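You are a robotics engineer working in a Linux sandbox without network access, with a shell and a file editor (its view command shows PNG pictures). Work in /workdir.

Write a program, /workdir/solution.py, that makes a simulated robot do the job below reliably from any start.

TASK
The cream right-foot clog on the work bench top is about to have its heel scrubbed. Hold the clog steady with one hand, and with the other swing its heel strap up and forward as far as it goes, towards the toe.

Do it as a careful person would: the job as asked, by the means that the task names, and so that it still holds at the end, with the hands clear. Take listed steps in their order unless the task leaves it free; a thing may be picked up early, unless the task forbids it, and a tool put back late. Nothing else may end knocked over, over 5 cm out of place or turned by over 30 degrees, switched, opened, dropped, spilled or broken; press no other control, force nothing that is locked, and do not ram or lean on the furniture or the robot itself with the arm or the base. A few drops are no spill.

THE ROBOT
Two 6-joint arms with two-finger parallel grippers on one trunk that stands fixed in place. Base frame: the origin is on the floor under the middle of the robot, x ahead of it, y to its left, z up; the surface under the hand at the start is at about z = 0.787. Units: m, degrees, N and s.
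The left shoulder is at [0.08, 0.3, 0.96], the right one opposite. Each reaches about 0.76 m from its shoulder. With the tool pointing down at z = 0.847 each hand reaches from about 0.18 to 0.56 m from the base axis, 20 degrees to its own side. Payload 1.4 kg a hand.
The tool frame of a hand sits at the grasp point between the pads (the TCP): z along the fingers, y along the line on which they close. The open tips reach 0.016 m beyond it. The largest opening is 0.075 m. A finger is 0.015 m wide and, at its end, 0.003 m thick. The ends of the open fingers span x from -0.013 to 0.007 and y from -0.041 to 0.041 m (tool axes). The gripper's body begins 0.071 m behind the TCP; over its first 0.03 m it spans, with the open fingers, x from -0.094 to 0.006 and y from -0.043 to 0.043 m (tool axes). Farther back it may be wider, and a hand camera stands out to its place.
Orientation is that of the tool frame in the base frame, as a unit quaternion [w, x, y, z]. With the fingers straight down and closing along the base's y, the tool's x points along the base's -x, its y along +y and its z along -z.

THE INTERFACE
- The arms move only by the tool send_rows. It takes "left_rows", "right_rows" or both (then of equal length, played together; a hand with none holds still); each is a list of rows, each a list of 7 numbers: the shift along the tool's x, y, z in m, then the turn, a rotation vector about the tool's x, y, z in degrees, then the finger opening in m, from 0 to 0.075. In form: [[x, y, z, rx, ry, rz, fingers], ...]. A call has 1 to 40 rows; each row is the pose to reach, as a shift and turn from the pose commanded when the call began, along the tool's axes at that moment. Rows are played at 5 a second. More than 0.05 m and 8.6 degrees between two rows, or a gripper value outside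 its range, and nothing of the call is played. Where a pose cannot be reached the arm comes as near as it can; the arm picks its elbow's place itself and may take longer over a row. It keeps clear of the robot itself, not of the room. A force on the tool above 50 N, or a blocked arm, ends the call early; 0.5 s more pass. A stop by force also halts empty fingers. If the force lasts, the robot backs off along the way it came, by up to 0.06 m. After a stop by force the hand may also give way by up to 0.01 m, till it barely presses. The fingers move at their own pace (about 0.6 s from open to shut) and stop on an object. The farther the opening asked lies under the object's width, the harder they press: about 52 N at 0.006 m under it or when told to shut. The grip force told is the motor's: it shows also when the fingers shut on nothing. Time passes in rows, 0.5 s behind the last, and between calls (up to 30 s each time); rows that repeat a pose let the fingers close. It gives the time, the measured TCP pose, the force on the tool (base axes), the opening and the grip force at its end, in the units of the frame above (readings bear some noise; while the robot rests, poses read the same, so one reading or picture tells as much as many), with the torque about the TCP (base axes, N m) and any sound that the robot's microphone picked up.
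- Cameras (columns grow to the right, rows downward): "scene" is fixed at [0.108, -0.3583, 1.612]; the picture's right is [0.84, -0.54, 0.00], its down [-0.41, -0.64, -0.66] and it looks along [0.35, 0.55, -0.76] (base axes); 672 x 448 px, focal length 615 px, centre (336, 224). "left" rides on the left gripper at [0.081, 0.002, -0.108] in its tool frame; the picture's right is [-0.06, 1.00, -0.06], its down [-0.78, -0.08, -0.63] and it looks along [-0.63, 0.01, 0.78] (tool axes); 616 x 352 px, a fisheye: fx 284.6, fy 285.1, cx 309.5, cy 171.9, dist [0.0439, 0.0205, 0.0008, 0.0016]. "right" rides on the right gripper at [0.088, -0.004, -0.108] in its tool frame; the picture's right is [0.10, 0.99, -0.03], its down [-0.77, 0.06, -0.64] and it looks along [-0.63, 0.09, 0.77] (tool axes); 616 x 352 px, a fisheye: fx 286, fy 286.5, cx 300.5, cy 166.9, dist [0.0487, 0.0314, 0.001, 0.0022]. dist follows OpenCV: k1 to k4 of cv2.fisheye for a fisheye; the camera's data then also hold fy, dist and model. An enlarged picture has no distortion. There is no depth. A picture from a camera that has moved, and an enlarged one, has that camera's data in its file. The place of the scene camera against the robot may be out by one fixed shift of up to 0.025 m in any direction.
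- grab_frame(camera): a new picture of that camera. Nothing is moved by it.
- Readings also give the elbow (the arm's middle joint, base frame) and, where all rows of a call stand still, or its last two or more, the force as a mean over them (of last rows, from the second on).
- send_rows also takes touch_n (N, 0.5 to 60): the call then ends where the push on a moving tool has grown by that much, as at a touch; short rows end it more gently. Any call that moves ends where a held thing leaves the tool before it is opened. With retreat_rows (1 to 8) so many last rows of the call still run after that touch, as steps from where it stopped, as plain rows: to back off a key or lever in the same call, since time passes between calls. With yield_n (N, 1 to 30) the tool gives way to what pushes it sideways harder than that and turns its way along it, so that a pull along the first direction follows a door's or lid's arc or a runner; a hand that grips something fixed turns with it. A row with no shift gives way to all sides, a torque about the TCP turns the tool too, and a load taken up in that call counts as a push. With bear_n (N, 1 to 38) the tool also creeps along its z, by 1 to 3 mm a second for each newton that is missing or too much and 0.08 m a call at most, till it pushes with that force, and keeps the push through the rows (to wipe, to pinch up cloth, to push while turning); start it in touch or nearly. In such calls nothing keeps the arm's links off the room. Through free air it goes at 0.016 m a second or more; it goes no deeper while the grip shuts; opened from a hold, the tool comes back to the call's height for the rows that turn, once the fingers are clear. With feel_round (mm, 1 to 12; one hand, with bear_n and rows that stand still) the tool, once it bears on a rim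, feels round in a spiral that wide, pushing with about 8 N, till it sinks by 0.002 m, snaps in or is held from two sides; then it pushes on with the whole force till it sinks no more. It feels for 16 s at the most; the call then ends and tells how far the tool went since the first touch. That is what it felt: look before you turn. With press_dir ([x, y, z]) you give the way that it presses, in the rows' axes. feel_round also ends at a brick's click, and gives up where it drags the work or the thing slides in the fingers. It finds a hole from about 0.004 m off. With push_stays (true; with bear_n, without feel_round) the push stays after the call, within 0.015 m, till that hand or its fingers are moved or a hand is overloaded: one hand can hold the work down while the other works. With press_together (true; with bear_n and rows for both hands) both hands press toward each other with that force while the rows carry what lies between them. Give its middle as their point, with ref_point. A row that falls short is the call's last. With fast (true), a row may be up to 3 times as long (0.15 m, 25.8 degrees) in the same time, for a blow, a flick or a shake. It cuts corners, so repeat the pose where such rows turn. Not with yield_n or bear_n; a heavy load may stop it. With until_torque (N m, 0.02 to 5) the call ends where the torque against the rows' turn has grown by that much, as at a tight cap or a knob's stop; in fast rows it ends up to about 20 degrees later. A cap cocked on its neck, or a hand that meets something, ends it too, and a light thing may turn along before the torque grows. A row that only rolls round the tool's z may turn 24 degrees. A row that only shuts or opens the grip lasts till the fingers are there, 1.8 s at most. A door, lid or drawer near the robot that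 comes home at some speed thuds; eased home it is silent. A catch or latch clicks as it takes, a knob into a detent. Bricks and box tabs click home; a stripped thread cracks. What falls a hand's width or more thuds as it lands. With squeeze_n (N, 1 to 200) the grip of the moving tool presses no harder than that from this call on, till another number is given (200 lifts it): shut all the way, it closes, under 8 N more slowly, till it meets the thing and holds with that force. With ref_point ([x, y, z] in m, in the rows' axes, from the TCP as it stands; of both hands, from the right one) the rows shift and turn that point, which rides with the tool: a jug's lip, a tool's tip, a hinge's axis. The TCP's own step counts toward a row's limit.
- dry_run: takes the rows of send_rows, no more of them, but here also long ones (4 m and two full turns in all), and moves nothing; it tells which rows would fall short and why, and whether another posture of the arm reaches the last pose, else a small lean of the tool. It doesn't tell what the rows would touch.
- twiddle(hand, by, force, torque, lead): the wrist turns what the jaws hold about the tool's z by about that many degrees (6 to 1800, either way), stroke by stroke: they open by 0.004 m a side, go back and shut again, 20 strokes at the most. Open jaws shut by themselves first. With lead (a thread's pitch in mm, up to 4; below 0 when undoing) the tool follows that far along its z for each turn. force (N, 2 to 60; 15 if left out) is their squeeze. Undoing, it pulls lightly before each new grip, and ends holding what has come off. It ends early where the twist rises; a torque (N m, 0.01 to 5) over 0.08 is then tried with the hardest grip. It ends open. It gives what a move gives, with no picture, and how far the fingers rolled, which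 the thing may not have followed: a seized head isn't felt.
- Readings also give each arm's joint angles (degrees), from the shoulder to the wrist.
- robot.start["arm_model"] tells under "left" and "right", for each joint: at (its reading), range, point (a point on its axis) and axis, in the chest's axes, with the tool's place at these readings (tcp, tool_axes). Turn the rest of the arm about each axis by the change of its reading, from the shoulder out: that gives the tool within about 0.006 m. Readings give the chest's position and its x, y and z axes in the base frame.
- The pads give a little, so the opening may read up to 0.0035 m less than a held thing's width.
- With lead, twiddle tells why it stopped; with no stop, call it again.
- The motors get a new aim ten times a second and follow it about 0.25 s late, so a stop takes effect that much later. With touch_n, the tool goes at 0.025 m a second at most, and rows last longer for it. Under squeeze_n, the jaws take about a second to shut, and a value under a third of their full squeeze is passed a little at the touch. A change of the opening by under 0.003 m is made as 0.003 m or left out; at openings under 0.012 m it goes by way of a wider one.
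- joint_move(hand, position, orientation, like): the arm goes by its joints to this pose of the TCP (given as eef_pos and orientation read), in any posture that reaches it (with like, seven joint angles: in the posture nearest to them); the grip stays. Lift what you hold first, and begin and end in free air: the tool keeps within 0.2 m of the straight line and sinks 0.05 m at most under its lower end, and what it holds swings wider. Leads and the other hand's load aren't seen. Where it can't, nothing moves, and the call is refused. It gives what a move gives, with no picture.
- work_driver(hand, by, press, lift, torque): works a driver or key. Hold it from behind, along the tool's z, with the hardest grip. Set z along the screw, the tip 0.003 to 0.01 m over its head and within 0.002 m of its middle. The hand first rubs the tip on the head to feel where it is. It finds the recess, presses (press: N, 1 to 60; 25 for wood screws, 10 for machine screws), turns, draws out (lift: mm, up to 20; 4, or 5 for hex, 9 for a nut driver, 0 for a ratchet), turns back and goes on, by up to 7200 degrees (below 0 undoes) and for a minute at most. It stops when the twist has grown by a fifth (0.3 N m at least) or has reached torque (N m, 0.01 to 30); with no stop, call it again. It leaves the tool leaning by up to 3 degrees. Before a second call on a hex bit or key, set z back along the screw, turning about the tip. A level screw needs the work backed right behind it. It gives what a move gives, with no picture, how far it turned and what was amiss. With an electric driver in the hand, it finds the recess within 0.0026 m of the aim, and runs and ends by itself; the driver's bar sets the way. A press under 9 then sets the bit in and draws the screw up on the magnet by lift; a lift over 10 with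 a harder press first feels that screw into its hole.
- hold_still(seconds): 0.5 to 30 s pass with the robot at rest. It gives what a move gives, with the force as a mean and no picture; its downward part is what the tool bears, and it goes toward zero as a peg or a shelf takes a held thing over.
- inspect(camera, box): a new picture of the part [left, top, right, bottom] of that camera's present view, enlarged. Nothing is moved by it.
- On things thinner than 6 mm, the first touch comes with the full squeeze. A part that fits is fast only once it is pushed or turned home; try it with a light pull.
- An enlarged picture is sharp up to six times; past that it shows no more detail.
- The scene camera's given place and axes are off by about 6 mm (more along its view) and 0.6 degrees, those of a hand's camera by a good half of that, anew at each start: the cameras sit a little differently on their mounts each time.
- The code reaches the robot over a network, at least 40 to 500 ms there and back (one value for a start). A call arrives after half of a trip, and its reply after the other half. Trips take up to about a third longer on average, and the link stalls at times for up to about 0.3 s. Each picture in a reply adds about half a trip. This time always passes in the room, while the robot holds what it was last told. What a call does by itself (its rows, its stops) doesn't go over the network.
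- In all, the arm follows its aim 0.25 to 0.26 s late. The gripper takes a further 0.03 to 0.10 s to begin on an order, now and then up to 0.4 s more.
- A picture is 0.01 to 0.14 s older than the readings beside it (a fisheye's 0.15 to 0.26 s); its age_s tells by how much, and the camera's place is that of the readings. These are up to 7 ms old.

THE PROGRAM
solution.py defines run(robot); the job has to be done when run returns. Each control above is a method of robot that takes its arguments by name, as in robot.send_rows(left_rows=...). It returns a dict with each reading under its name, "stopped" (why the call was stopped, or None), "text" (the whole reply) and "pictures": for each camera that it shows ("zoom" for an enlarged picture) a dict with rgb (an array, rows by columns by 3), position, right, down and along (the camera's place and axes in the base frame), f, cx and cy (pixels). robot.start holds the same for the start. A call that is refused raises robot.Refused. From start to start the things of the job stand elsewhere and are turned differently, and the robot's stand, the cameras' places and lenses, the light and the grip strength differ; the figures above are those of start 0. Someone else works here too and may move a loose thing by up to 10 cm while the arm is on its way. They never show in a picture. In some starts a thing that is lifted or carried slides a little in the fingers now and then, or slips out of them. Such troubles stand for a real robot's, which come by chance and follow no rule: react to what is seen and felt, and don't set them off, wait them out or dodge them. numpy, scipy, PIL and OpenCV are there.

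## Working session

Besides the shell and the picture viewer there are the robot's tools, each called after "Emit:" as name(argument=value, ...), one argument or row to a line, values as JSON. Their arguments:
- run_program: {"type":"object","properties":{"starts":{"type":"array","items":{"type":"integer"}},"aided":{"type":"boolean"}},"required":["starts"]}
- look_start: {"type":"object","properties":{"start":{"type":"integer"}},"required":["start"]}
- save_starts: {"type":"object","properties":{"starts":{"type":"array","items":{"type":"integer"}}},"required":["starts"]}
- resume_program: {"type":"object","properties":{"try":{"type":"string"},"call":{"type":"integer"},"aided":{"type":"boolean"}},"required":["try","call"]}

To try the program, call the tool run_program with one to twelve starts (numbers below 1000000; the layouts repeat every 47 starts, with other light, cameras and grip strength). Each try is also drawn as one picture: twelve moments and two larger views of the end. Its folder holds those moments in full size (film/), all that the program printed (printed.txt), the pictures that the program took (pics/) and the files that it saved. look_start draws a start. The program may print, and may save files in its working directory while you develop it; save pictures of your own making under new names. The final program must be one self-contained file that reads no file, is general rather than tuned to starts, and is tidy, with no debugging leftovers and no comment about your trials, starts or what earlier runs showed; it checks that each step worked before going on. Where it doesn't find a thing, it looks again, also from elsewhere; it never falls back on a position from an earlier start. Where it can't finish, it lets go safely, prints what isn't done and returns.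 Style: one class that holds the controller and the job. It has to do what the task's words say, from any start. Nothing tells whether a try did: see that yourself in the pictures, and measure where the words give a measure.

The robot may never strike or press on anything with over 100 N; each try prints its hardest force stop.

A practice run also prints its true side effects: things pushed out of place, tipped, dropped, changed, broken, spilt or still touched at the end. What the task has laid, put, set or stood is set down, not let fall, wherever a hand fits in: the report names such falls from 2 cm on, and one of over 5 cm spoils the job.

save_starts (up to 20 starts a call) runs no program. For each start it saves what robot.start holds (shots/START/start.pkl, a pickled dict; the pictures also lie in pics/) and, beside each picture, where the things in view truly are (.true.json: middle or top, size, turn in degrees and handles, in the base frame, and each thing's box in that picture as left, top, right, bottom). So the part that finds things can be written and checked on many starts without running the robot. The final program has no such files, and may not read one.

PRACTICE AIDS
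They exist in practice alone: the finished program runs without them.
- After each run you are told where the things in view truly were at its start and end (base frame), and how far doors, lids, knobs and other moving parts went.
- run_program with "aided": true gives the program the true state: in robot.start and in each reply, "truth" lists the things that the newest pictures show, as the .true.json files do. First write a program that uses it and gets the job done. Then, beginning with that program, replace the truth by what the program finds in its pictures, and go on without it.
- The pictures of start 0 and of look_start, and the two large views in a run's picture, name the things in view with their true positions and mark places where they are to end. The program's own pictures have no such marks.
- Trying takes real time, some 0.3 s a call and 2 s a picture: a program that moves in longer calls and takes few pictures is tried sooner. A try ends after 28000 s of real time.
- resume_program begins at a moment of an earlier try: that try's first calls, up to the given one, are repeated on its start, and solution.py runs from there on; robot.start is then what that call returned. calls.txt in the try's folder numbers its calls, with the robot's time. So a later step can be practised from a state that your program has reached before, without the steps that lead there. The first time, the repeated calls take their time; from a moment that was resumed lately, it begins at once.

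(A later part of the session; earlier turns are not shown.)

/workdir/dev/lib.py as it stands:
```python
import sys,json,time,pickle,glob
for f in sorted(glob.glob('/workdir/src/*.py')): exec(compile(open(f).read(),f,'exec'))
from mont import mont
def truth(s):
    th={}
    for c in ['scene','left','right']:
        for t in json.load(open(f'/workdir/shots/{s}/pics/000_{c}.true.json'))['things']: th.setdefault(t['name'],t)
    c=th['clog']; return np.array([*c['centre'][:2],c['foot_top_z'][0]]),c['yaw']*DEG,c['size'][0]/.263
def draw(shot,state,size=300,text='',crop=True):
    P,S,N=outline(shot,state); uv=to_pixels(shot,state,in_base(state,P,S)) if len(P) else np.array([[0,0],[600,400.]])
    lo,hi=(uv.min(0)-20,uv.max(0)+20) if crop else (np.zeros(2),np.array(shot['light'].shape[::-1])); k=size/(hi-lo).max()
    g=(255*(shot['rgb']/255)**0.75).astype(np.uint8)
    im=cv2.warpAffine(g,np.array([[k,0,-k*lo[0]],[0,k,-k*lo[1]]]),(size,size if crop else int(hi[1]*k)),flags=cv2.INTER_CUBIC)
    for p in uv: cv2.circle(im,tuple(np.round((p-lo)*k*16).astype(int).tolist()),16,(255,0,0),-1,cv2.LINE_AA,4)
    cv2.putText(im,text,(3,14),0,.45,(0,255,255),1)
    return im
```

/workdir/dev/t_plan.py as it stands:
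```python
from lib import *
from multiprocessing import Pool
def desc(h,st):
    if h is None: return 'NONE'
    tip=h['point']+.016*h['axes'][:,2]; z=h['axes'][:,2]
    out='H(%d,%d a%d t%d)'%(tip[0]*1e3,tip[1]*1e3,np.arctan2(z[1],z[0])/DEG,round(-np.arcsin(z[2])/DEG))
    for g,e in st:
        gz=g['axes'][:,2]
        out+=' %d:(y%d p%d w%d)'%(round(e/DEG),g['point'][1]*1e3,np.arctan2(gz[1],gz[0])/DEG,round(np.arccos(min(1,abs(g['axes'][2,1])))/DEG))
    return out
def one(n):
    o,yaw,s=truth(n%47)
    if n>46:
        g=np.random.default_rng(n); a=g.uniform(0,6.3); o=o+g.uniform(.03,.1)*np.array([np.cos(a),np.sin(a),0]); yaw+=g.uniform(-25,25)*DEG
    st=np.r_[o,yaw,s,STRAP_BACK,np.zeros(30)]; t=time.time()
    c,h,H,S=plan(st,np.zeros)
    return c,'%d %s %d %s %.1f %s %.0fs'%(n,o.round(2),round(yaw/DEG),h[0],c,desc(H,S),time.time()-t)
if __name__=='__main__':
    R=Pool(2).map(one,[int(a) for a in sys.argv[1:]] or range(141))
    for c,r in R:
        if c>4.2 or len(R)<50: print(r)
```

```bash
cd /workdir && cat src/b_vision.py
```

```text
# What the pictures estimate, in one vector: the clog's place, yaw, size and strap angle, each
# camera's shift and turn on its mount, and how far each arm's joints are from their readings.
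PLACE, YAW, SIZE, STRAP = slice(0, 3), 3, 4, 5
MOUNT = {"scene": slice(6, 12), "left": slice(12, 18), "right": slice(18, 24)}
OFFSET = {"left": slice(24, 30), "right": slice(30, 36)}
FIRST_GUESS = np.r_[0.53, 0, 0.73, 0, 0.95, STRAP_BACK, np.zeros(30)]
FIRST_SPREAD = np.r_[0.2, 0.2, 0.06, np.pi, 0.05, 3 * DEG, 0.01, 0.01, 0.016, [0.4 * DEG] * 3,
                     ([0.0025] * 3 + [0.3 * DEG] * 3) * 2, [1.8 * DEG] * 12]


def clog_mesh():
    """Corners, whether each belongs to the strap, quads, and edges as two corners and two quads."""
    grids = [sole_grid(31), upper_grid(19), strap_grid(31)]
    corners = np.concatenate([g.reshape(-1, 3) for g in grids])
    quads, first = [], 0
    for grid in grids:
        index = first + np.arange(grid.size // 3).reshape(grid.shape[:2])
        beside = np.roll(index, -1, 1)
        quads += np.stack([index[:-1], index[1:], beside[1:], beside[:-1]], -1).reshape(-1, 4).tolist()
        first += index.size
    edges = {}
    for number, quad in enumerate(quads):
        for i in range(4):
            edges.setdefault(tuple(sorted((quad[i - 1], quad[i]))), []).append(number)
    on_strap = np.arange(first) >= first - grids[-1].size // 3
    return corners, on_strap, np.array(quads), np.array([[*ends, at[0], at[-1]] for ends, at in edges.items()])


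CORNERS, ON_STRAP, QUADS, EDGES = clog_mesh()


def strap_turn(angle):
    return turn(np.multiply.outer(angle, [0, 1, 0]))


def in_base(state, points, on_strap):
    """Points of the clog or of its strap in the base frame, for one state or many."""
    points = np.where(np.asarray(on_strap)[..., None], HINGE + points @ inverse(strap_turn(state[..., STRAP])), points)
    heading = turn(state[..., YAW, None] * UP)
    return state[..., None, PLACE] + state[..., None, None, SIZE] * (points @ inverse(heading))


def camera_pose(shot, state):
    camera, position, axes = shot["camera"], shot["position"], shot["axes"]
    if camera in SIDE:
        read_tcp, read_axes = pose_of(camera, shot["joints"][camera])
        tcp, tool_axes = pose_of(camera, shot["joints"][camera] + state[..., OFFSET[camera]])
        error = tool_axes @ read_axes.T
        position, axes = tcp + apply(error, position - read_tcp), error @ axes
    mount = state[..., MOUNT[camera]]
    return position + apply(axes, mount[..., :3]), axes @ turn(mount[..., 3:])


def to_pixels(shot, state, points):
    position, axes = camera_pose(shot, state)
    x, y, z = np.moveaxis((points - position[..., None, :]) @ axes, -1, 0)
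    if shot.get("model") == "fisheye":
        aside = np.hypot(x, y) + 1e-9
        angle = np.arctan2(aside, z)
        gain = angle * np.polyval([*shot["dist"][::-1], 1], np.minimum(angle, 1.25) ** 2) / aside
    else:
        gain = 1 / np.maximum(z, 0.01)
    return vectors(shot["cx"] + shot["f"] * gain * x, shot["cy"] + shot.get("fy", shot["f"]) * gain * y)


def pixels_per_mm(shot, state):
    return shot["f"] / np.linalg.norm(state[PLACE] + MIDDLE - camera_pose(shot, state)[0]) / 1000


def sample(image, pixels):
    return ndimage.map_coordinates(image, [pixels[..., 1], pixels[..., 0]], order=1, mode="nearest")


def in_view(shot, state, points):
    """Which points lie inside the picture and behind neither arm."""
    pixels = to_pixels(shot, state, points)
    seen = ((pixels > 4) & (pixels < np.array(shot["light"].shape[::-1]) - 5)).all(-1)
    eye = camera_pose(shot, state)[0]
    sight, depth = unit(points - eye), np.linalg.norm(points - eye, axis=-1)
    for hand in SIDE:
        centres, radii = arm_balls(hand, shot["joints"][hand] + state[OFFSET[hand]], shot["opening"][hand])
        nearest = eye + np.clip(sight @ (centres - eye).T, 0, depth[:, None])[..., None] * sight[:, None]
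        margin = 0.003 if hand == shot["camera"] else 0.008
        apart = np.linalg.norm(centres - eye, axis=-1) > radii + 0.03
        seen &= ~((np.linalg.norm(nearest - centres, axis=-1) < radii + margin) & apart).any(-1)
    return seen


def outline(shot, state):
    """The model's visible silhouette: points on it, whether on the strap, and outward normals in the picture."""
    corners = in_base(state, CORNERS, ON_STRAP)
    pixels = np.clip(to_pixels(shot, state, corners), -2000, 2000)
    quads = pixels[QUADS]
    mask = np.zeros(2 * np.array(shot["light"].shape), np.uint8)
    for quad in np.round(quads * 32).astype(np.int32):
        cv2.fillConvexPoly(mask, quad, 1, cv2.LINE_8, 4)
    a, b = quads[:, 2] - quads[:, 0], quads[:, 3] - quads[:, 1]
    facing = a[:, 0] * b[:, 1] > a[:, 1] * b[:, 0]
    ends = EDGES[(facing[EDGES[:, 2]] != facing[EDGES[:, 3]]) | (EDGES[:, 2] == EDGES[:, 3]), :2]
    ends = ends[np.linalg.norm(pixels[ends[:, 1]] - pixels[ends[:, 0]], axis=-1) > 2 * pixels_per_mm(shot, state)]
    normals = unit((pixels[ends[:, 1]] - pixels[ends[:, 0]])[:, ::-1] * [1, -1])
    behind, ahead = (sample(mask, 2 * (pixels[ends].mean(1) + step * normals)).astype(int) for step in (-1.1, 1.1))
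    keep = (behind != ahead) & in_view(shot, state, corners[ends].mean(1))
    return CORNERS[ends[keep]].mean(1), ON_STRAP[ends[keep, 0]], (normals * (behind - ahead)[:, None])[keep]


def with_colours(shot, state):
    """The shot with maps of how much each pixel is like the clog: yellower than the bench mat, but less so than wood."""
    across = np.linspace(-0.24, 0.24, 25)
    mat = state[PLACE] + vectors(across[:, None], across, 0).reshape(-1, 3)
    pixels = np.vstack([to_pixels(shot, state, mat)[in_view(shot, state, mat)], [shot["cx"], shot["cy"]]])
    yellower = shot["yellow"] - np.percentile(sample(shot["yellow"], pixels), 30)
    lighter = shot["light"] - np.median(sample(shot["light"], pixels))
    tint = np.minimum(yellower, 0.7 - yellower)
    cream = np.interp(yellower, [0, 0.16, 0.4, 0.6], [0, 1, 1, 0]) * np.interp(lighter, [-1.3, -0.8], [0, 1])
    return {**shot, "tint": tint, "cream": cream.astype(np.float32)}


def rough_fit(shot, state, covariance, blurs_mm, rng, count=300):
    """Draws states ever closer round those whose silhouette parts cream from the rest. Gives score and state."""
    score = 0.0
    for blur_mm in blurs_mm:
        points, on_strap, normals = outline(shot, state)
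        if len(points) < 20:
            return 0.0, state
        blur = max(blur_mm * pixels_per_mm(shot, state), 1)
        image = cv2.GaussianBlur(shot["cream"], (0, 0), blur)
        guesses = rng.multivariate_normal(state, covariance, count, method="eigh", check_valid="ignore")
        pixels = to_pixels(shot, guesses, in_base(guesses, points, on_strap))
        step = 1.5 * blur * normals
        scores = (sample(image, pixels - step) - sample(image, pixels + step)).sum(-1) / (len(points) + 20)
        best = guesses[np.argsort(scores)[-count // 12:]]
        score, state, covariance = scores.max(), best.mean(0), 0.85 * np.cov(best.T) + 0.15 * covariance
    return score, state


def find_edges(shot, pixels, normals, reach):
    """How far along each normal the clog's edge lies in the picture, and how sure that is."""
    steps = np.arange(-2 * np.ceil(reach) - 4, 2 * np.ceil(reach) + 5) / 2
    lines = (pixels[:, None] + normals[:, None] * steps[:, None]
             + np.multiply.outer([-1.5, 0, 1.5], normals[:, None, ::-1] * [1, -1]))
    tint, light = sample(shot["tint"], lines).mean(0), np.exp(sample(shot["light"], lines).mean(0))
    fall = ndimage.correlate1d(tint, np.array([1, 1, 1, 1, 0, -1, -1, -1, -1]) / 4)[:, 4:-4]
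    contrast = np.abs(light[:, 6:-2] - light[:, 2:-6]) / light.mean(1, keepdims=True)
    strength = fall + 0.25 * contrast * np.clip(fall / 0.04 + 0.3, 0, 1)
    steps = steps[4:-4]
    best = np.argmax(strength * (1 - 0.4 * (steps / steps[-1]) ** 2), 1)
    sure = np.clip((strength[np.arange(len(best)), best] - 0.03) / 0.07, 0, 1)
    return steps[best], sure * (np.abs(steps[best]) < steps[-1])


def fine_fit(shot, state, prior, covariance):
    """An iterated Kalman update on the silhouette's edges. Gives the share that fits, state and covariance."""
    information = np.linalg.inv(covariance)
    for reach_mm in (12, 9, 6, 4, 3, 3):
        points, on_strap, normals = outline(shot, state)
        if len(points) < 20:
            return 0.0, prior, covariance
        scale = pixels_per_mm(shot, state)
        reach = max(reach_mm * scale, 2.5)
        nudged = state + 1e-6 * np.eye(len(state) + 1, len(state))
        pixels = to_pixels(shot, nudged, in_base(nudged, points, on_strap))
        slopes = ((pixels[:-1] - pixels[-1]) * normals).sum(-1).T / 1e-6
        misses, sure = find_edges(shot, pixels[-1], normals, reach)
        change = np.zeros_like(state)
        for _ in range(5):
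            weights = sure / (1 + ((misses - slopes @ change) / (0.3 * reach)) ** 2) / (1 + (2 * scale) ** 2)
            total = information + slopes.T @ (slopes * weights[:, None])
            change = np.linalg.solve(total, slopes.T @ (weights * misses) + information @ (prior - state))
        state = state + change
    return np.mean((sure > 0.2) * (np.abs(misses) < 0.6 * reach)), state, np.linalg.inv(total)


def read_joints(reply, hand):
    j = np.array(reply[hand + "_joint angles"]) * DEG
    return np.array([-SIDE[hand] * j[0], j[1], j[3], j[4], SIDE[hand] * (j[5] - np.pi / 2), -SIDE[hand] * j[6]])


def make_shot(camera, picture, reply):
    """A picture with its colour maps and the arms' readings."""
    log = np.log(cv2.GaussianBlur(np.asarray(picture["rgb"], np.float32), (0, 0), 0.7) + 6)
    axes = Rotation.from_matrix(np.stack([picture[key] for key in ("right", "down", "along")], -1)).as_matrix()
    return {**picture, "camera": camera, "position": np.array(picture["position"]), "axes": axes,
            "yellow": log @ np.float32([0.35, 0.65, -1]), "light": log.mean(-1),
            "joints": {hand: read_joints(reply, hand) for hand in SIDE},
            "opening": {hand: reply[hand + "_finger_gap"] for hand in SIDE}}


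def track(shot, state, covariance, rng):
    """Fits the model near its estimate; a fit that is too far from it counts as none. Gives what fine_fit gives."""
    shot = with_colours(shot, state)
    guesses = [state] + [rough_fit(shot, state, covariance, (12, 8, 5, 3), rng, 500)[1] for _ in range(2)]
    fits = [fine_fit(shot, guess, state, covariance) for guess in guesses]
    likely = [fit for fit in fits if (fit[1] - state) @ np.linalg.solve(covariance, fit[1] - state) < 7 ** 2]
    return max(likely, key=lambda fit: fit[0], default=(0.0, state, covariance))


def search(shot, state, covariance, rng):
    """Looks for the clog all over the bench, turned any way. Gives what fine_fit gives."""
    state, covariance = state.copy(), covariance.copy()
    state[:2] = FIRST_GUESS[:2]
    covariance[[0, 1, YAW], :] = covariance[:, [0, 1, YAW]] = 0
    covariance[[0, 1, YAW], [0, 1, YAW]] = np.square([0.03, 0.03, 15 * DEG])
    shot = with_colours(shot, state)
    scale = pixels_per_mm(shot, state)
    blobs = cv2.GaussianBlur(shot["cream"], (0, 0), 35 * scale) - cv2.GaussianBlur(shot["cream"], (0, 0), 110 * scale)
    places = vectors(np.arange(0.22, 0.95, 0.015)[:, None], np.arange(-0.6, 0.6, 0.015), state[PLACE][2])
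    seen = in_view(shot, state, places.reshape(-1, 3) + MIDDLE).reshape(places.shape[:2])
    response = sample(blobs, to_pixels(shot, state, places + MIDDLE)) * seen
    peaks = (response == ndimage.maximum_filter(response, 13)) & (response > max(0.08, 0.4 * response.max()))
    rough = []
    for place in places[peaks][np.argsort(-response[peaks])[:4]]:
        sight = place + MIDDLE - shot["position"]
        along_sight = np.eye(len(state))
        along_sight[:2, 2] = sight[:2] / sight[2]
        spread = along_sight @ covariance @ along_sight.T
        for yaw in np.arange(0, 360, 30) * DEG:
            state[PLACE], state[YAW] = place, yaw
            rough.append((*rough_fit(shot, state.copy(), spread, (16, 10, 6, 4), rng), spread))
    rough.sort(key=lambda fit: -fit[0])
    fits = [(0.0, state, covariance)]
    for _, guess, spread in rough[:6]:
        prior = state.copy()
        prior[:2] = guess[:2] - spread[:2, 2] / spread[2, 2] * (guess[2] - state[2])
        prior[YAW] = guess[YAW]
        fits.append(fine_fit(shot, guess, prior, spread))
    return max(fits, key=lambda fit: fit[0])
```

```bash
cd /workdir && cat src/c_plan.py
```

```text
FROM_CLOG = distance_field(sole_grid(60), upper_grid(40))
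FROM_STRAP = distance_field(strap_grid(60) * [1, 1, 1.15])
GRIP_OPENING = 0.042
STAND_OFF = 0.07
WORST_PLAN = 25.0
STIFF_HINGE = 1.5  # N m that plans allow for
FARTHEST_LEAN = 0.2  # an aim that lies much farther from the tool counts as a blocked arm
SOLE_FRONT = 0.072  # where the sole leaves the bench; the strap's hinge tips the clog over this line


def combinations(*values):
    return np.array(list(itertools.product(*values)), float).T


def with_strap_at(state, angle):
    return np.r_[state[:STRAP], angle, state[STRAP + 1:]]


def joints_at(hand, state, touch, back=0.0):
    """Joint readings that put the hand at a touch (a tool pose on clog or strap), or so far short of it."""
    part = turn(state[YAW] * UP) @ strap_turn(state[STRAP] * touch["on_strap"])
    rotation = part @ touch["axes"]
    position = in_base(state, touch["point"].reshape(-1, 3), touch["on_strap"]).reshape(touch["point"].shape)
    return joints_for(hand, position - back * rotation[..., 2], rotation) - state[OFFSET[hand]]


def trunk_room(centres, radii):
    """How far a hand and its forearm are from the robot's trunk."""
    return (np.maximum(centres[..., 0] - 0.15, centres[..., 2] - 0.905) - radii)[..., :-4].min(-1)


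def clearances(hand, state, q, opening):
    """The room round the arm, that of its fingers from the clog, and that of its fingers from the strap."""
    centres, radii = arm_balls(hand, q + state[OFFSET[hand]], opening)
    local = (centres - state[PLACE]) @ turn(state[YAW] * UP) / state[SIZE]
    bench = local[..., 2] * state[SIZE] - radii
    clog = FROM_CLOG(local) * state[SIZE] - radii
    strap = FROM_STRAP((local - HINGE) @ strap_turn(state[STRAP])) * state[SIZE] - radii
    room = np.min([bench.min(-1), trunk_room(centres, radii), np.minimum(clog, strap)[..., FINGER_BALLS:].min(-1)], 0)
    return room, clog[..., :FINGER_BALLS].min(-1), strap[..., :FINGER_BALLS].min(-1)


def pick(touches, which):
    return {key: value[which] for key, value in touches.items()}


def aimed_axes(heading, tilt, roll):
    """Tool axes that point along a level heading, tilted down, and rolled from the camera hanging below."""
    level = np.stack([np.broadcast_to(-UP, heading.shape), np.cross(UP, heading), heading], -1)
    return level @ turn(np.outer(tilt, [0, 1, 0])) @ turn(np.outer(roll, UP))


def resting(point, axes, push, cost, **forces):
    """Holds, lowered till the fingers touch the clog.

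    They push along `push`, with `light` N by themselves and `firm` N while the strap is swung. The other
    hand then presses the strap toward its hinge with `press` N and pulls it round with `pull` N per N m.
    """
    fingers = hand_balls(0)[:FINGER_BALLS]
    for _ in range(4):
        point -= np.outer((FROM_CLOG(point[:, None] + fingers[:, :3] @ inverse(axes)) - fingers[:, 3]).min(-1), UP)
    same = {key: np.full(len(cost), value) for key, value in {**forces, "on_strap": False}.items()}
    return {"point": point, "axes": axes, "push": np.broadcast_to(push, point.shape), "cost": cost, **same}


def heel_holds():
    """Shut fingers laid over the heel's rim, under the strap."""
    def rim(t):
        width, _, _, height = SOLE(np.abs(t))
        return vectors(-0.96 * HALF_LENGTH * np.cos(t), 0.86 * np.sign(t) * width, height) / 1000

    where, skew, tilt, roll = combinations(range(-36, 37, 9), range(-60, 61, 15), (18, 26, 34),
                                           (-110, -90, -70, -50, 50, 70, 90, 110)) * DEG
    inward = unit(np.cross(rim(where + 0.02) - rim(where - 0.02), UP))
    heading = apply(turn(np.outer(skew, UP)), inward)
    axes = aimed_axes(heading, tilt, roll)
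    point = rim(where) + 0.014 * heading / np.cos(0.7 * skew)[:, None] + 0.008 * UP - 0.016 * axes[..., 2]
    cost = where ** 2 + (skew / 1.6) ** 2 + ((tilt - 0.42) / 0.45) ** 2 + ((np.abs(roll) - np.pi / 2) / 0.9) ** 2
    return resting(point, axes, unit(0.15 * inward - UP), cost, light=5.5, firm=16.0, press=0.0, pull=4.5)


def upper_holds():
    """Shut fingertips set on the ridge of the upper."""
    x, heading, tilt, roll = combinations((4, 20, 36, 44, 52, 62), np.arange(0, 360, 20) * DEG,
                                          np.arange(20, 81, 15) * DEG, np.arange(-135, 136, 45) * DEG)
    axes = aimed_axes(vectors(np.cos(heading), np.sin(heading), 0), tilt, roll)
    point = vectors(x, 0, UPPER(np.arccos(-x / HALF_LENGTH))[0] + 10) / 1000 - 0.016 * axes[..., 2]
    push = unit(np.array([-0.2, 0, -1]))
    return resting(point, axes, push, 0.3 + (1 - axes[..., 2] @ push) ** 2, light=10.0, firm=26.0, press=10.0, pull=2.0)


def all_grips():
    """Ways to pinch the strap from edge to edge, and how awkward each is."""
    bearing, skew, twist, flip = combinations(np.arange(-36, 37, 6) * DEG, np.arange(-60, 61, 10) * DEG,
                                              np.arange(-30, 31, 10) * DEG, (-1, 1))
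    along = unit(strap_line(bearing + 0.01) - strap_line(bearing - 0.01))
    z, y = apply(turn(np.outer(skew, UP)), np.cross(along, UP)), np.outer(flip, UP)
    axes = turn(twist[:, None] * along) @ np.stack([np.cross(y, z), y, z], -1)
    return {"point": strap_line(bearing) + apply(axes, [0.003, 0, 0.002]), "axes": axes, "along": along, "twist": twist,
            "cost": (twist / 0.55) ** 2 + (skew / 1.2) ** 2, "on_strap": np.ones(len(twist), bool)}


HOLDS, GRIPS = (heel_holds(), upper_holds()), all_grips()


def swing_loads(state, hold, grip, torque):
    """What turns the hinge with that torque: the pinch's force and moment, and the holding hand's counterforce."""
    heading = turn(state[YAW] * UP)
    strap, (forward, axis, _) = heading @ strap_turn(state[STRAP]), heading.T
    pull = hold["pull"] * torque * strap[:, 2]
    press = hold["press"] * heading @ strap_turn(min(state[STRAP], np.pi / 2))[:, 0]
    arm = state[SIZE] * grip["point"] @ strap.T
    moment = np.multiply.outer(torque - np.cross(arm, press) @ axis, axis) - np.cross(arm, pull)
    return pull + press, moment, -((pull + press) @ forward) * forward


def reach_cost(hand, state, touches, opening, force, moment):
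    """Which touches the hand reaches, its joints there, the cost of that, and the fingers' clearances."""
    q = joints_at(hand, state, touches)
    which = np.flatnonzero(joint_room(q) > 2 * DEG)
    q, force, moment = (np.broadcast_to(v, (len(q), np.shape(v)[-1]))[which] for v in (q, force, moment))
    room, from_clog, from_strap = clearances(hand, state, q, opening)
    aim = lean(hand, q, force, moment)
    cost = (touches["cost"][which] + shortfall(room, 0.008, 0.022) + shortfall(joint_room(q), 4 * DEG, 20 * DEG)
            + shortfall(joint_room(aim), 2 * DEG, 10 * DEG) + shortfall(trunk_room(*arm_balls(hand, aim, 0)), 0, 0.02))
    return which, q, cost, from_clog, from_strap


def entry_cost(hand, state, touches, opening):
    """The cost of the straight way in to touches, or out of them."""
    cost = 0
    for back in (STAND_OFF / 2, STAND_OFF):
        q = joints_at(hand, state, touches, back)
        cost = np.maximum(cost, shortfall(joint_room(q), 2 * DEG, 8 * DEG)
                          + shortfall(np.min(clearances(hand, state, q, opening), 0), 0.002, 0.01))
    return cost


def rated_holds(hand, state, holds, angles):
    """The holds in reach, with their joints and the cost of keeping them while the strap passes these angles."""
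    holds = pick(holds, joint_room(joints_at(hand, state, holds)) > 2 * DEG)
    heading, q = turn(state[YAW] * UP), joints_at(hand, state, holds)
    give = np.linalg.norm(pose_of(hand, lean(hand, q, holds["push"] @ heading.T))[0] - pose_of(hand, q)[0], axis=-1)
    holds["firm"] = np.minimum(holds["firm"], 0.9 * FARTHEST_LEAN / give)
    if not len(q):
        return holds
    tip = holds["point"] + 0.016 * holds["axes"][..., 2]
    worst = 0
    for angle in angles:
        now = with_strap_at(state, angle)
        force, _, counter = swing_loads(now, pick(holds, 0), pick(GRIPS, 0), STIFF_HINGE)
        push = holds["firm"][:, None] * holds["push"] @ heading.T + counter
        tipping = STIFF_HINGE + state[SIZE] * (np.cross(HINGE - [SOLE_FRONT, 0, 0], force @ heading)
                                               + np.cross(tip - [SOLE_FRONT, 0, 0], push @ heading))[:, 1]
        _, _, cost, _, from_strap = reach_cost(hand, now, holds, 0, push, np.zeros(3))
        worst = np.maximum(worst, cost + shortfall(from_strap, 0.002, 0.011) + shortfall(-tipping, -0.15, 0.5))
    worst += np.maximum(*(entry_cost(hand, with_strap_at(state, angle), holds, 0) for angle in angles[[0, -1]]))
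    return {**holds, "joints": q, "cost": worst}


def grip_costs(hand, state, hold, angles):
    """For each grip at each strap angle: the joints, the cost of being there and that of getting in or out."""
    shape = len(GRIPS["cost"]), len(angles)
    joints, there, entry = np.zeros((*shape, 6)), np.full(shape, np.inf), np.full(shape, np.inf)
    for k, angle in enumerate(angles):
        now = with_strap_at(state, angle)
        force, moment, _ = swing_loads(now, hold, GRIPS, STIFF_HINGE)
        which, q, cost, from_clog, _ = reach_cost(hand, now, GRIPS, GRIP_OPENING, force, moment)
        wringing = (moment @ turn(state[YAW] * UP) @ strap_turn(angle) * GRIPS["along"]).sum(-1) + 0.9 * GRIPS["twist"]
        joints[which, k] = q
        there[which, k] = cost + shortfall(from_clog, 0.001, 0.008) + shortfall(-np.abs(wringing[which]), -1, -0.2)
        entry[which, k] = entry_cost(hand, now, pick(GRIPS, which), GRIP_OPENING)
    return joints, there, entry


def cheapest_strokes(there, entry):
    """Splits the swing into strokes, each with a grip of its own. Gives the cost and (grip, last angle's index)s."""
    last = there.shape[1] - 1
    plans = {last: (0.0, [])}
    for i in reversed(range(last)):
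        cost = np.maximum.accumulate(there[:, i:], 1) + np.maximum(entry[:, i:], entry[:, [i]]) + 0.5
        plans[i] = min((cost[:, j - i].min() + plans[j][0], [(cost[:, j - i].argmin(), j)] + plans[j][1])
                       for j in range(i + 1, last + 1))
    return plans[0]


def plan_swing(state, end, jitter, worst):
    """The cheapest way to swing the strap to `end` under one hold: cost, holder, hold and (grip, angle) strokes."""
    angles = np.linspace(state[STRAP], end, 2 + int(abs(end - state[STRAP]) / (15 * DEG)))
    choices = [(hand, rated_holds(hand, state, holds, angles)) for hand in SIDE for holds in HOLDS]
    best = worst, None, None, []
    for holder, holds in sorted(choices, key=lambda choice: choice[1]["cost"].min(initial=np.inf)):
        if holds["cost"].min(initial=np.inf) + 0.7 > best[0]:
            break
        swinger, hold_cost = OTHER[holder], holds["cost"] + jitter(len(holds["cost"]))
        grip_joints, there, entry = grip_costs(swinger, state, pick(holds, 0), angles)
        there += jitter(len(there))[:, None]
        usable, least = there < there.min(0) + 3, cheapest_strokes(there, entry)[0]
        swinging_arm = arm_balls(swinger, grip_joints[usable] + state[OFFSET[swinger]], GRIP_OPENING)
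        order = np.argsort(hold_cost)
        for h in np.r_[order[:40], order[40:400:4]]:
            if hold_cost[h] + least > best[0] - 0.15:
                break
            gaps = gap_between(swinging_arm, arm_balls(holder, holds["joints"][h] + state[OFFSET[holder]], 0))
            beside = np.full(there.shape, np.inf)
            beside[usable] = there[usable] + shortfall(gaps, 0.006, 0.018)
            cost, strokes = cheapest_strokes(beside, entry)
            if cost + hold_cost[h] < best[0]:
                best = cost + hold_cost[h], holder, pick(holds, h), [(pick(GRIPS, g), angles[k]) for g, k in strokes]
    return best


def plan(state, jitter):
    """The best swing for the whole way, or for its first part if a change of hold makes that easier."""
    choice = plan_swing(state, STRAP_FORWARD, jitter, WORST_PLAN)
    for middle in (80 * DEG, 55 * DEG):
        if choice[0] > 3.5 and middle > state[STRAP] + 15 * DEG:
            first, *way = plan_swing(state, middle, jitter, choice[0] - 1)
            second = plan_swing(with_strap_at(state, middle), STRAP_FORWARD, jitter, choice[0] - first)[0]
            if first + second < choice[0] - 0.1:
                choice = first + second, *way
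    return choice
```

```bash
cd /workdir && cat src/d_job.py; cat dev/wrap.py; cat dev/sum.py
```

```text
PARKED = np.array([0, 0, 75, 75, 0, 0]) * DEG
USUAL_LAG = np.array([0.2, 0.6, 0.4, 0.3, 0.3, 0.25]) * DEG
GOOD_FIT = 0.45
ATTEMPTS = 8
SWING_STEP, OVERSWING = 8 * DEG, 8 * DEG


class Setback(Exception):
    """A step did not work; the hands let go and the job is taken up again from a new look."""


class ClogJob:
    def __init__(self, robot):
        self.robot = robot
        self.reply = robot.start
        self.aim = {hand: self.joints(hand) for hand in SIDE}
        self.lag = {hand: np.outer([-1, 1], USUAL_LAG) for hand in SIDE}
        self.opening = {hand: WIDE_OPEN for hand in SIDE}
        self.last_view = {hand: self.joints(hand) for hand in SIDE}
        self.state, self.covariance = FIRST_GUESS.copy(), np.diag(FIRST_SPREAD ** 2)
        self.rng = np.random.default_rng(0)
        self.holding = self.gripping = self.hold = self.held_at = None
        self.torque = 1.0
        self.lost = True

    # Moving

    def joints(self, hand):
        return read_joints(self.reply, hand)

    def pose(self, hand, q=None):
        """The tool's true pose at joint readings q, by default the present ones."""
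        return pose_of(hand, (self.joints(hand) if q is None else q) + self.state[OFFSET[hand]])

    def send(self, aims, pace=1.0):
        """Leads the aim of one arm, or of both together, through joint angles that are given by hand."""
        paths, count = {}, 1
        for hand, path in aims.items():
            corners = np.vstack([self.aim[hand], np.clip(path, JOINT_LOW, JOINT_HIGH)])
            fine = np.concatenate([np.linspace(a, b, 30) for a, b in zip(corners, corners[1:])])
            position, axes = pose_of(hand, fine)
            turns = Rotation.from_matrix(inverse(axes[:-1]) @ axes[1:]).magnitude()
            shifts = np.linalg.norm(np.diff(position, axis=0), axis=1)
            length = np.r_[0, np.cumsum(np.maximum(shifts / 0.035, turns / (7 * DEG)))] / pace
            paths[hand], count = (length, fine), max(count, 1 + int(length[-1]))
        for shares in np.array_split(np.r_[1:count + 1, count] / count, 1 + count // 40):
            rows, steps = {}, {}
            for hand, (length, fine) in paths.items():
                steps[hand] = np.stack([np.interp(shares * length[-1], length, angles) for angles in fine.T], -1)
                (origin, frame), (position, axes) = pose_of(hand, self.aim[hand]), pose_of(hand, steps[hand])
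                rows[hand + "_rows"] = np.c_[(position - origin) @ frame,
                                             Rotation.from_matrix(frame.T @ axes).as_rotvec(degrees=True),
                                             np.full(len(shares), self.opening[hand])].tolist()
            self.reply = self.robot.send_rows(**rows)
            trouble = re.search(r"(stopped in|out of reach.*?) row (\d+).*", self.reply["text"])
            last = min(int(trouble[2]), len(shares)) - 1 if trouble else -1
            for hand in aims:
                self.aim[hand] = self.joints(hand) if self.reply["stopped"] else steps[hand][last]
            if trouble or self.reply["stopped"]:
                raise Setback(self.reply["stopped"] or trouble[0])

    def lead(self, hand, change):
        """How far the aim has to be ahead of joints that move this way, against their friction."""
        back, forth = self.lag[hand]
        return (forth + back) / 2 + (forth - back) / 2 * np.tanh(change / (0.04 * DEG))

    def move(self, hand, path, pace=1.0):
        """Moves through free air, and learns from where the joints come to rest how they lag."""
        path = np.atleast_2d(path)
        changes = np.diff(path, axis=0, prepend=[self.joints(hand)])
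        self.send({hand: path + self.lead(hand, changes)}, pace)
        lag = np.clip(self.aim[hand] - self.joints(hand), -2.5 * DEG, 2.5 * DEG)
        self.lag[hand] += 0.8 * (np.outer([-1, 1], changes[-1]) > 0.06 * DEG) * (lag - self.lag[hand])

    def glide(self, hand, goal):
        """Moves the tool in a straight line to the pose at joint readings `goal`."""
        (start, start_axes), (end, end_axes) = pose_of(hand, self.joints(hand)), pose_of(hand, goal)
        share = np.linspace(0, 1, 5)[1:, None]
        axes = start_axes @ turn(share * Rotation.from_matrix(start_axes.T @ end_axes).as_rotvec())
        self.move(hand, joints_for(hand, start + share * (end - start), axes), 0.25)

    def miss(self, hand, goal):
        return np.linalg.norm(self.pose(hand)[0] - self.pose(hand, goal)[0])

    def set_fingers(self, hand, opening):
        self.opening[hand] = opening
        self.send({hand: self.aim[hand]})

    def free_room(self, hand, q):
        """The room between an arm at q and the clog, the bench, the trunk and the other arm."""
        other = OTHER[hand]
        gap = gap_between(arm_balls(hand, q + self.state[OFFSET[hand]], self.opening[hand]),
                          arm_balls(other, self.joints(other) + self.state[OFFSET[other]], self.opening[other]))
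        return np.min([gap, *clearances(hand, self.state, q, self.opening[hand])], 0)

    def travel(self, hand, goal):
        """Goes to `goal` along a curve that keeps clear of things."""
        start = self.joints(hand)
        share = np.linspace(0, 1, 16)[1:, None]
        vias = (start + goal) / 2 + self.rng.normal(size=(250, 6)) * np.linspace(0, 0.7, 250)[:, None] * [.5, .7, .7, 1, 1, 1]
        paths = (1 - share) ** 2 * start + 2 * share * (1 - share) * vias[:, None] + share ** 2 * goal
        room = self.free_room(hand, paths)
        steps = np.linalg.norm(np.diff(pose_of(hand, paths)[0], axis=1), axis=-1)
        cost = (shortfall(room, 0.01, 0.07) + shortfall(joint_room(paths), 1 * DEG, 6 * DEG)).mean(1) + steps.sum(1)
        best = np.argmin(cost + 0.05 * np.linalg.norm(vias - vias[0], axis=1))
        if room[best].min() < min(0.007, self.free_room(hand, start), room[best, -1]) - 0.002:
            raise Setback(f"no clear way for the {hand} arm")
        self.move(hand, paths[best])

    # Seeing

    def shoot(self, camera):
        return make_shot(camera, self.robot.grab_frame(camera=camera)["pictures"][camera], self.reply)

    def doubt(self, index, spread):
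        index = np.r_[index]
        self.covariance[index, index] += np.square(spread)

    def look(self, camera):
        """Takes a picture and, if the clog is about where it was thought to be, refines the estimate."""
        shot = self.shoot(camera)
        self.doubt((0, 1, YAW), (0.0015, 0.0015, 0.7 * DEG))
        if camera in SIDE:
            moved = np.linalg.norm(self.joints(camera) - self.last_view[camera])
            self.doubt(OFFSET[camera], np.interp(moved, [0, 1], [0.1, 0.5]) * DEG)
            self.last_view[camera] = self.joints(camera)
        share, state, covariance = track(shot, self.state, self.covariance, self.rng)
        if share >= GOOD_FIT:
            self.state, self.covariance = state, covariance
        return share >= GOOD_FIT

    def keep_sight(self, hand):
        if not self.look(hand):
            self.lost = True
            raise Setback("the clog isn't seen where it was")

    def viewpoint(self, hand):
        """Joint readings from which the hand's camera sees the whole clog from above."""
        q = PARKED + self.rng.uniform([-60, -25, -35, -60, -50, -40], [60, 55, 35, 5, 50, 40], (30000, 6)) * DEG
        tcp, axes = self.pose(hand, q)
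        sight = self.state[PLACE] + MIDDLE - tcp - apply(axes, [0.085, 0, -0.108])
        cost = (shortfall((unit(sight) * apply(axes, [-0.45, 0, 0.893])).sum(-1), 0.97, 1)
                + ((np.linalg.norm(sight, axis=1) - 0.35) / 0.08) ** 2 + shortfall(-unit(sight)[:, 2], 0.4, 0.7)
                + shortfall(SIDE[hand] * (tcp[:, 1] - self.state[1]), 0, 0.12) + 0.2 * (q[:, 4:] ** 2).sum(1))
        q, cost = q[np.argsort(cost)[:300]], np.sort(cost)[:300]
        return q[np.argmin(cost + shortfall(self.free_room(hand, q), 0.06, 0.12))]

    def find(self):
        """Searches the whole bench with each camera, and again with the arms raised and turned."""
        for swivel in (None, 0, -22, 25):
            if swivel is not None:
                self.park(swivel * DEG)
            for camera in MOUNT:
                share, state, covariance = search(self.shoot(camera), self.state, self.covariance, self.rng)
                if share >= GOOD_FIT + 0.2:
                    self.state, self.covariance, self.lost = state, covariance, False
                    self.doubt((0, 1, 2, YAW), (0.008, 0.008, 0.01, 3 * DEG))
                    return
        raise Setback("the clog isn't in sight")

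    def survey(self):
        """Measures the clog and its strap with both hands' cameras."""
        if self.lost:
            self.find()
        for hand in SIDE:
            self.travel(hand, self.viewpoint(hand))
            self.keep_sight(hand)

    def park(self, swivel=0.0):
        for hand in SIDE:
            self.travel(hand, np.r_[SIDE[hand] * swivel, PARKED[1:]])

    # The job

    def stand_before(self, hand, touch, opening):
        self.opening[hand] = opening
        self.travel(hand, joints_at(hand, self.state, touch, STAND_OFF))

    def reach_in(self, hand, touch):
        """Goes straight in to a touch, steering by the hand's camera."""
        for back in (0.55 * STAND_OFF, 0.3 * STAND_OFF, 0):
            self.keep_sight(hand)
            self.glide(hand, joints_at(hand, self.state, touch, back))
        self.keep_sight(hand)
        goal = joints_at(hand, self.state, touch)
        for _ in range(3):
            if self.miss(hand, goal) > 0.002:
                self.move(hand, goal, 0.25)
        self.note = f"want miss {1000 * self.miss(hand, goal):.0f}"
        if self.miss(hand, goal) > 0.006:
            raise Setback(f"the {hand} hand doesn't get to its place")

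    def holding_aim(self, strength, counterforce=0):
        push = self.hold[strength] * turn(self.state[YAW] * UP) @ self.hold["push"]
        return lean(self.holding, self.held_at, push + counterforce) + self.lead(self.holding, 0)

    def hold_down(self, hand, hold):
        """Sets the shut fingers on the clog and leans on them lightly."""
        above = {**hold, "point": hold["point"] + 0.005 * UP}
        self.stand_before(hand, above, 0.0)
        self.keep_sight(OTHER[hand])
        self.holding, self.hold = hand, hold
        self.reach_in(hand, above)
        self.held_at = joints_at(hand, self.state, hold)
        self.send({hand: self.holding_aim("light")}, 0.2)
        self.note = f"want rest {np.round(1000 * (self.pose(hand)[0] - self.pose(hand, self.held_at)[0]) @ turn(self.state[YAW] * UP))}"
        self.check_hold()
        self.doubt((0, 1, YAW), (0.003, 0.003, 1.5 * DEG))

    def check_hold(self):
        """The arm's links bend by a tenth of its lean at most; any more and the fingers have moved."""
        if self.miss(self.holding, self.held_at) > 0.012 + 0.1 * self.miss(self.holding, self.aim[self.holding]):
            raise Setback("the clog isn't held steady")

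    def check_grip(self):
        if not 0.014 < self.reply[self.gripping + "_finger_gap"] < 0.034:
            raise Setback("the strap isn't between the fingers")

    def grip_strap(self, hand, grip):
        self.stand_before(hand, grip, GRIP_OPENING)
        self.gripping = hand
        self.reach_in(hand, grip)
        self.set_fingers(hand, 0.0)
        self.check_grip()
        self.check_hold()

    def swing(self, hand, grip, end):
        """Turns the gripped strap about its hinge step by step, leaning harder as long as it lags."""
        def bearing():
            x, _, z = (self.pose(hand)[0] - self.state[PLACE]) @ turn(self.state[YAW] * UP) - HINGE * self.state[SIZE]
            return np.arctan2(z, -x)

        def lean_to(angle, torque):
            there = with_strap_at(self.state, angle)
            q, before = (joints_at(hand, with_strap_at(there, a), grip) for a in (angle, angle - 0.01))
            force, moment, counterforce = swing_loads(there, self.hold, grip, torque)
            self.send({hand: lean(hand, q, force, moment) + self.lead(hand, q - before),
                       self.holding: self.holding_aim("firm", counterforce)}, 0.4)
            self.note = f"want {angle / DEG:.0f} now {(bearing() - zero) / DEG:.0f} torque {torque:.1f} holder {1000 * self.miss(self.holding, self.held_at):.0f}"
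            self.state[STRAP] = min(bearing() - zero, STRAP_FORWARD)
            self.check_grip()
            self.check_hold()

        start, zero = self.state[STRAP], bearing() - self.state[STRAP]
        self.doubt((0, 1, YAW, STRAP), (0.008, 0.008, 4 * DEG, 10 * DEG))
        lean_to(start, 0.5 * self.torque)
        for angle in np.linspace(start, end, 2 + int((end - start) / SWING_STEP))[1:]:
            lean_to(angle, self.torque)
            behind = angle - (bearing() - zero)
            self.torque = np.clip(self.torque + 5 * behind, 0.3, 2.5)
            if behind > 15 * DEG:
                raise Setback("the strap doesn't follow")
        if end >= STRAP_FORWARD:
            lean_to(end + OVERSWING, self.torque)

    def back_off(self, hand, lift):
        position, axes = pose_of(hand, self.joints(hand))
        path = joints_for(hand, position + lift * UP - np.outer(np.linspace(0, STAND_OFF, 8), axes[:, 2]), axes)
        free = (joint_room(path) > 1 * DEG) & (trunk_room(*arm_balls(hand, path, 0)) > 0)
        self.move(hand, path[:max(4, np.cumprod(free).sum())], 0.4)

    def release_strap(self):
        hand, self.gripping = self.gripping, None
        if hand:
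            self.send({hand: self.joints(hand) + self.lead(hand, 0), self.holding: self.holding_aim("light")}, 0.4)
            self.set_fingers(hand, GRIP_OPENING)
            self.back_off(hand, 0)
            self.look(hand)

    def release_clog(self):
        hand, self.holding = self.holding, None
        if hand:
            self.send({hand: self.joints(hand) + self.lead(hand, 0)}, 0.4)
            self.back_off(hand, 0.006)
            self.doubt((0, 1, YAW), (0.004, 0.004, 2 * DEG))

    def strap_is_forward(self):
        return self.state[STRAP] - np.sqrt(self.covariance[STRAP, STRAP]) > STRAP_FORWARD - 5 * DEG

    def attempt(self, number):
        """Looks, and unless the strap is forward holds the clog and swings it. Tells whether it was forward."""
        self.survey()
        if self.strap_is_forward():
            return True
        _, holder, hold, strokes = plan(self.state, lambda count: self.rng.uniform(0, 0.3 * number, count))
        self.note = ("PLAN", holder, hold, strokes, _)
        if not strokes:
            raise Setback("the hands don't reach the clog and its strap")
        self.hold_down(holder, hold)
        for grip, end in strokes:
            self.grip_strap(OTHER[holder], grip)
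            self.swing(OTHER[holder], grip, end)
            self.release_strap()
        return False

    def guarded(self, step, *arguments):
        try:
            return step(*arguments)
        except (Setback, self.robot.Refused) as trouble:
            print("Setback:", trouble)
            self.note = f"SETBACK {trouble}"
            return False

    def run(self):
        for hand in SIDE:
            self.guarded(self.move, hand, [np.r_[self.joints(hand)[0], (self.joints(hand) + PARKED)[1:] / 2], PARKED])
        for number in range(ATTEMPTS):
            done = self.guarded(self.attempt, number)
            self.guarded(self.release_strap)
            self.guarded(self.release_clog)
            if done:
                break
        self.guarded(self.park)
        print("The heel strap is right forward." if done else "Not done: the heel strap isn't seen to be right forward.")


def run(robot):
    ClogJob(robot).run()


# ---- development wrapper
import pickle, traceback, time, sys
_LOG = []
class _Spy:
    def __init__(s, robot): s.r = robot; s.start = robot.start; s.Refused = robot.Refused; s.job = None
    def __getattr__(s, name):
        def call(**k):
            r = getattr(s.r, name)(**k)
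            stack = [f.name for f in traceback.extract_stack()[:-1] if hasattr(ClogJob, f.name) and f.name not in ('run', 'send')]
            _LOG.append(dict(kind='call', name=name, args=k, reply=r, stack=stack, state=s.job.state.copy(), cov=s.job.covariance.copy(), aim=dict(s.job.aim), cpu=time.process_time()))
            return r
        return call
def _hook(name):
    f = getattr(ClogJob, name)
    def g(self, *a, **k):
        if name != 'look': _LOG.append(dict(kind=name, args=a, state=self.state.copy()))
        r = f(self, *a, **k)
        if name == 'look': _LOG.append(dict(kind='look', camera=a[0], ok=r, share=_FITS[-1][0] if len(_FITS) < 2 else max(f[0] for f in _FITS), fit=max(_FITS, key=lambda f: f[0])[1], state=self.state.copy()))
        _FITS.clear()
        return r
    setattr(ClogJob, name, g)
_FITS = []
_fine = fine_fit
def fine_fit(*a, **k):
    r = _fine(*a, **k); _FITS.append(r); return r
_search = search
def search(*a, **k):
    r = _search(*a, **k); _FITS.clear(); _LOG.append(dict(kind='look', camera='search ' + a[0]['camera'], ok=r[0] > GOOD_FIT, share=r[0], fit=r[1], state=r[1])); return r
_hook('look')
ClogJob.note = property(None, lambda s, v: _LOG.append(dict(kind='note', text=v)))
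def run(robot):
    spy = _Spy(robot); job = spy.job = ClogJob(spy)
    try: job.run()
    except BaseException: _LOG.append(dict(kind='note', text=traceback.format_exc()[-900:])); print('EXC', traceback.format_exc()[-200:])
    pickle.dump((robot.start, _LOG), open('log.pkl', 'wb'))
from lib import *
from t_plan import desc
LIM=520
def summ(run):
    start,L=pickle.load(open(run+'/log.pkl','rb')); out=run.split('start')[1]+':'; n=0; T=None; sw=[]; shares=[]; t=0; tq=[]
    def tru(r,T):
        t={x['name']:x for x in r.get('truth',[])}; T=dict(T or {}); T.update(t); return T
    T=tru(start,None)
    def flush():
        nonlocal out,sw
        if sw:
            a=np.array(sw); out+=' [s%.0f tilt%d mv%d yw%d tq%.1f F%d g%.0f-%.0f]'%(a[-1,0],a[:,1].max(),np.linalg.norm(a[:,2:4]-a[0,2:4],axis=1).max()*1e3,abs((a[:,4]-a[0,4]+180)%360-180).max(),np.median(a[1:,5]) if len(a)>1 else 0,a[:,6].max(),a[:,7].min()*1e3,a[:,7].max()*1e3); sw=[]
    for e in L:
        if e['kind']=='call':
            n+=1; r=e['reply']; T0=T; T=tru(r,T); t=r.get('time_s',t)
            if 'clog' in T0 and 'swing' not in e['stack']:
                d=np.linalg.norm(np.subtract(T['clog']['centre'],T0['clog']['centre']))
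                if d>.004: out+=' (%d %s MOVED %d %d)'%(n,e['stack'][-2 if e['stack'][-1]=='move' else -1],d*1e3,(T['clog']['yaw']-T0['clog']['yaw']+180)%360-180)
            if e['name']!='send_rows': continue
            h=[k[:-5] for k in e['args'] if k.endswith('t_rows')][0]
            if 'right heel strap' in T and ('swing' in e['stack'] or e['stack'][-2:]==['grip_strap','set_fingers']):
                c,s=T['clog'],T['right heel strap']; F=np.array(r.get(h+'_mean force',r[h+'_wrist_force'])); M=np.array(r[h+'_moment']); tcp=pose_of(h,read_joints(r,h)+e['state'][OFFSET[h]])[0]
                sw.append([s['now'],c['tilt'],*c['centre'][:2],c['yaw'],-(M+np.cross(tcp-s['pivot'],F))@s['axis'],np.linalg.norm(F),r[h+'_finger_gap']])
            else: flush()
        elif e['kind']=='look':
            if e['ok']: shares.append(e['share'])
            else: out+=' (%d BADLOOK %s %.2f)'%(n,e['camera'],e['share'])
            st=e['state']
        elif e['kind']=='note':
            x=e['text']
            if x[0]=='PLAN': out+=' %s %.1f %s'%(x[1][0],x[4],desc(*x[2:4]))
            elif not x.startswith('want'): flush(); out+=' <%d %s>'%(n,(x[8:] if x.startswith('SETB') else x).replace('the ','')[:60 if x.startswith('SETB') else 900])
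            elif ' torque ' in x: tq.append(float(x.split()[5]))
    print(out[:LIM],'| fit%.2f T%.1f est%.0f true%.0f n%d %ds'%(min(shares),np.median(tq or [0]),st[STRAP]/DEG,T['right heel strap']['now'],n,t))
for run in sys.argv[1:]: summ(run)
```

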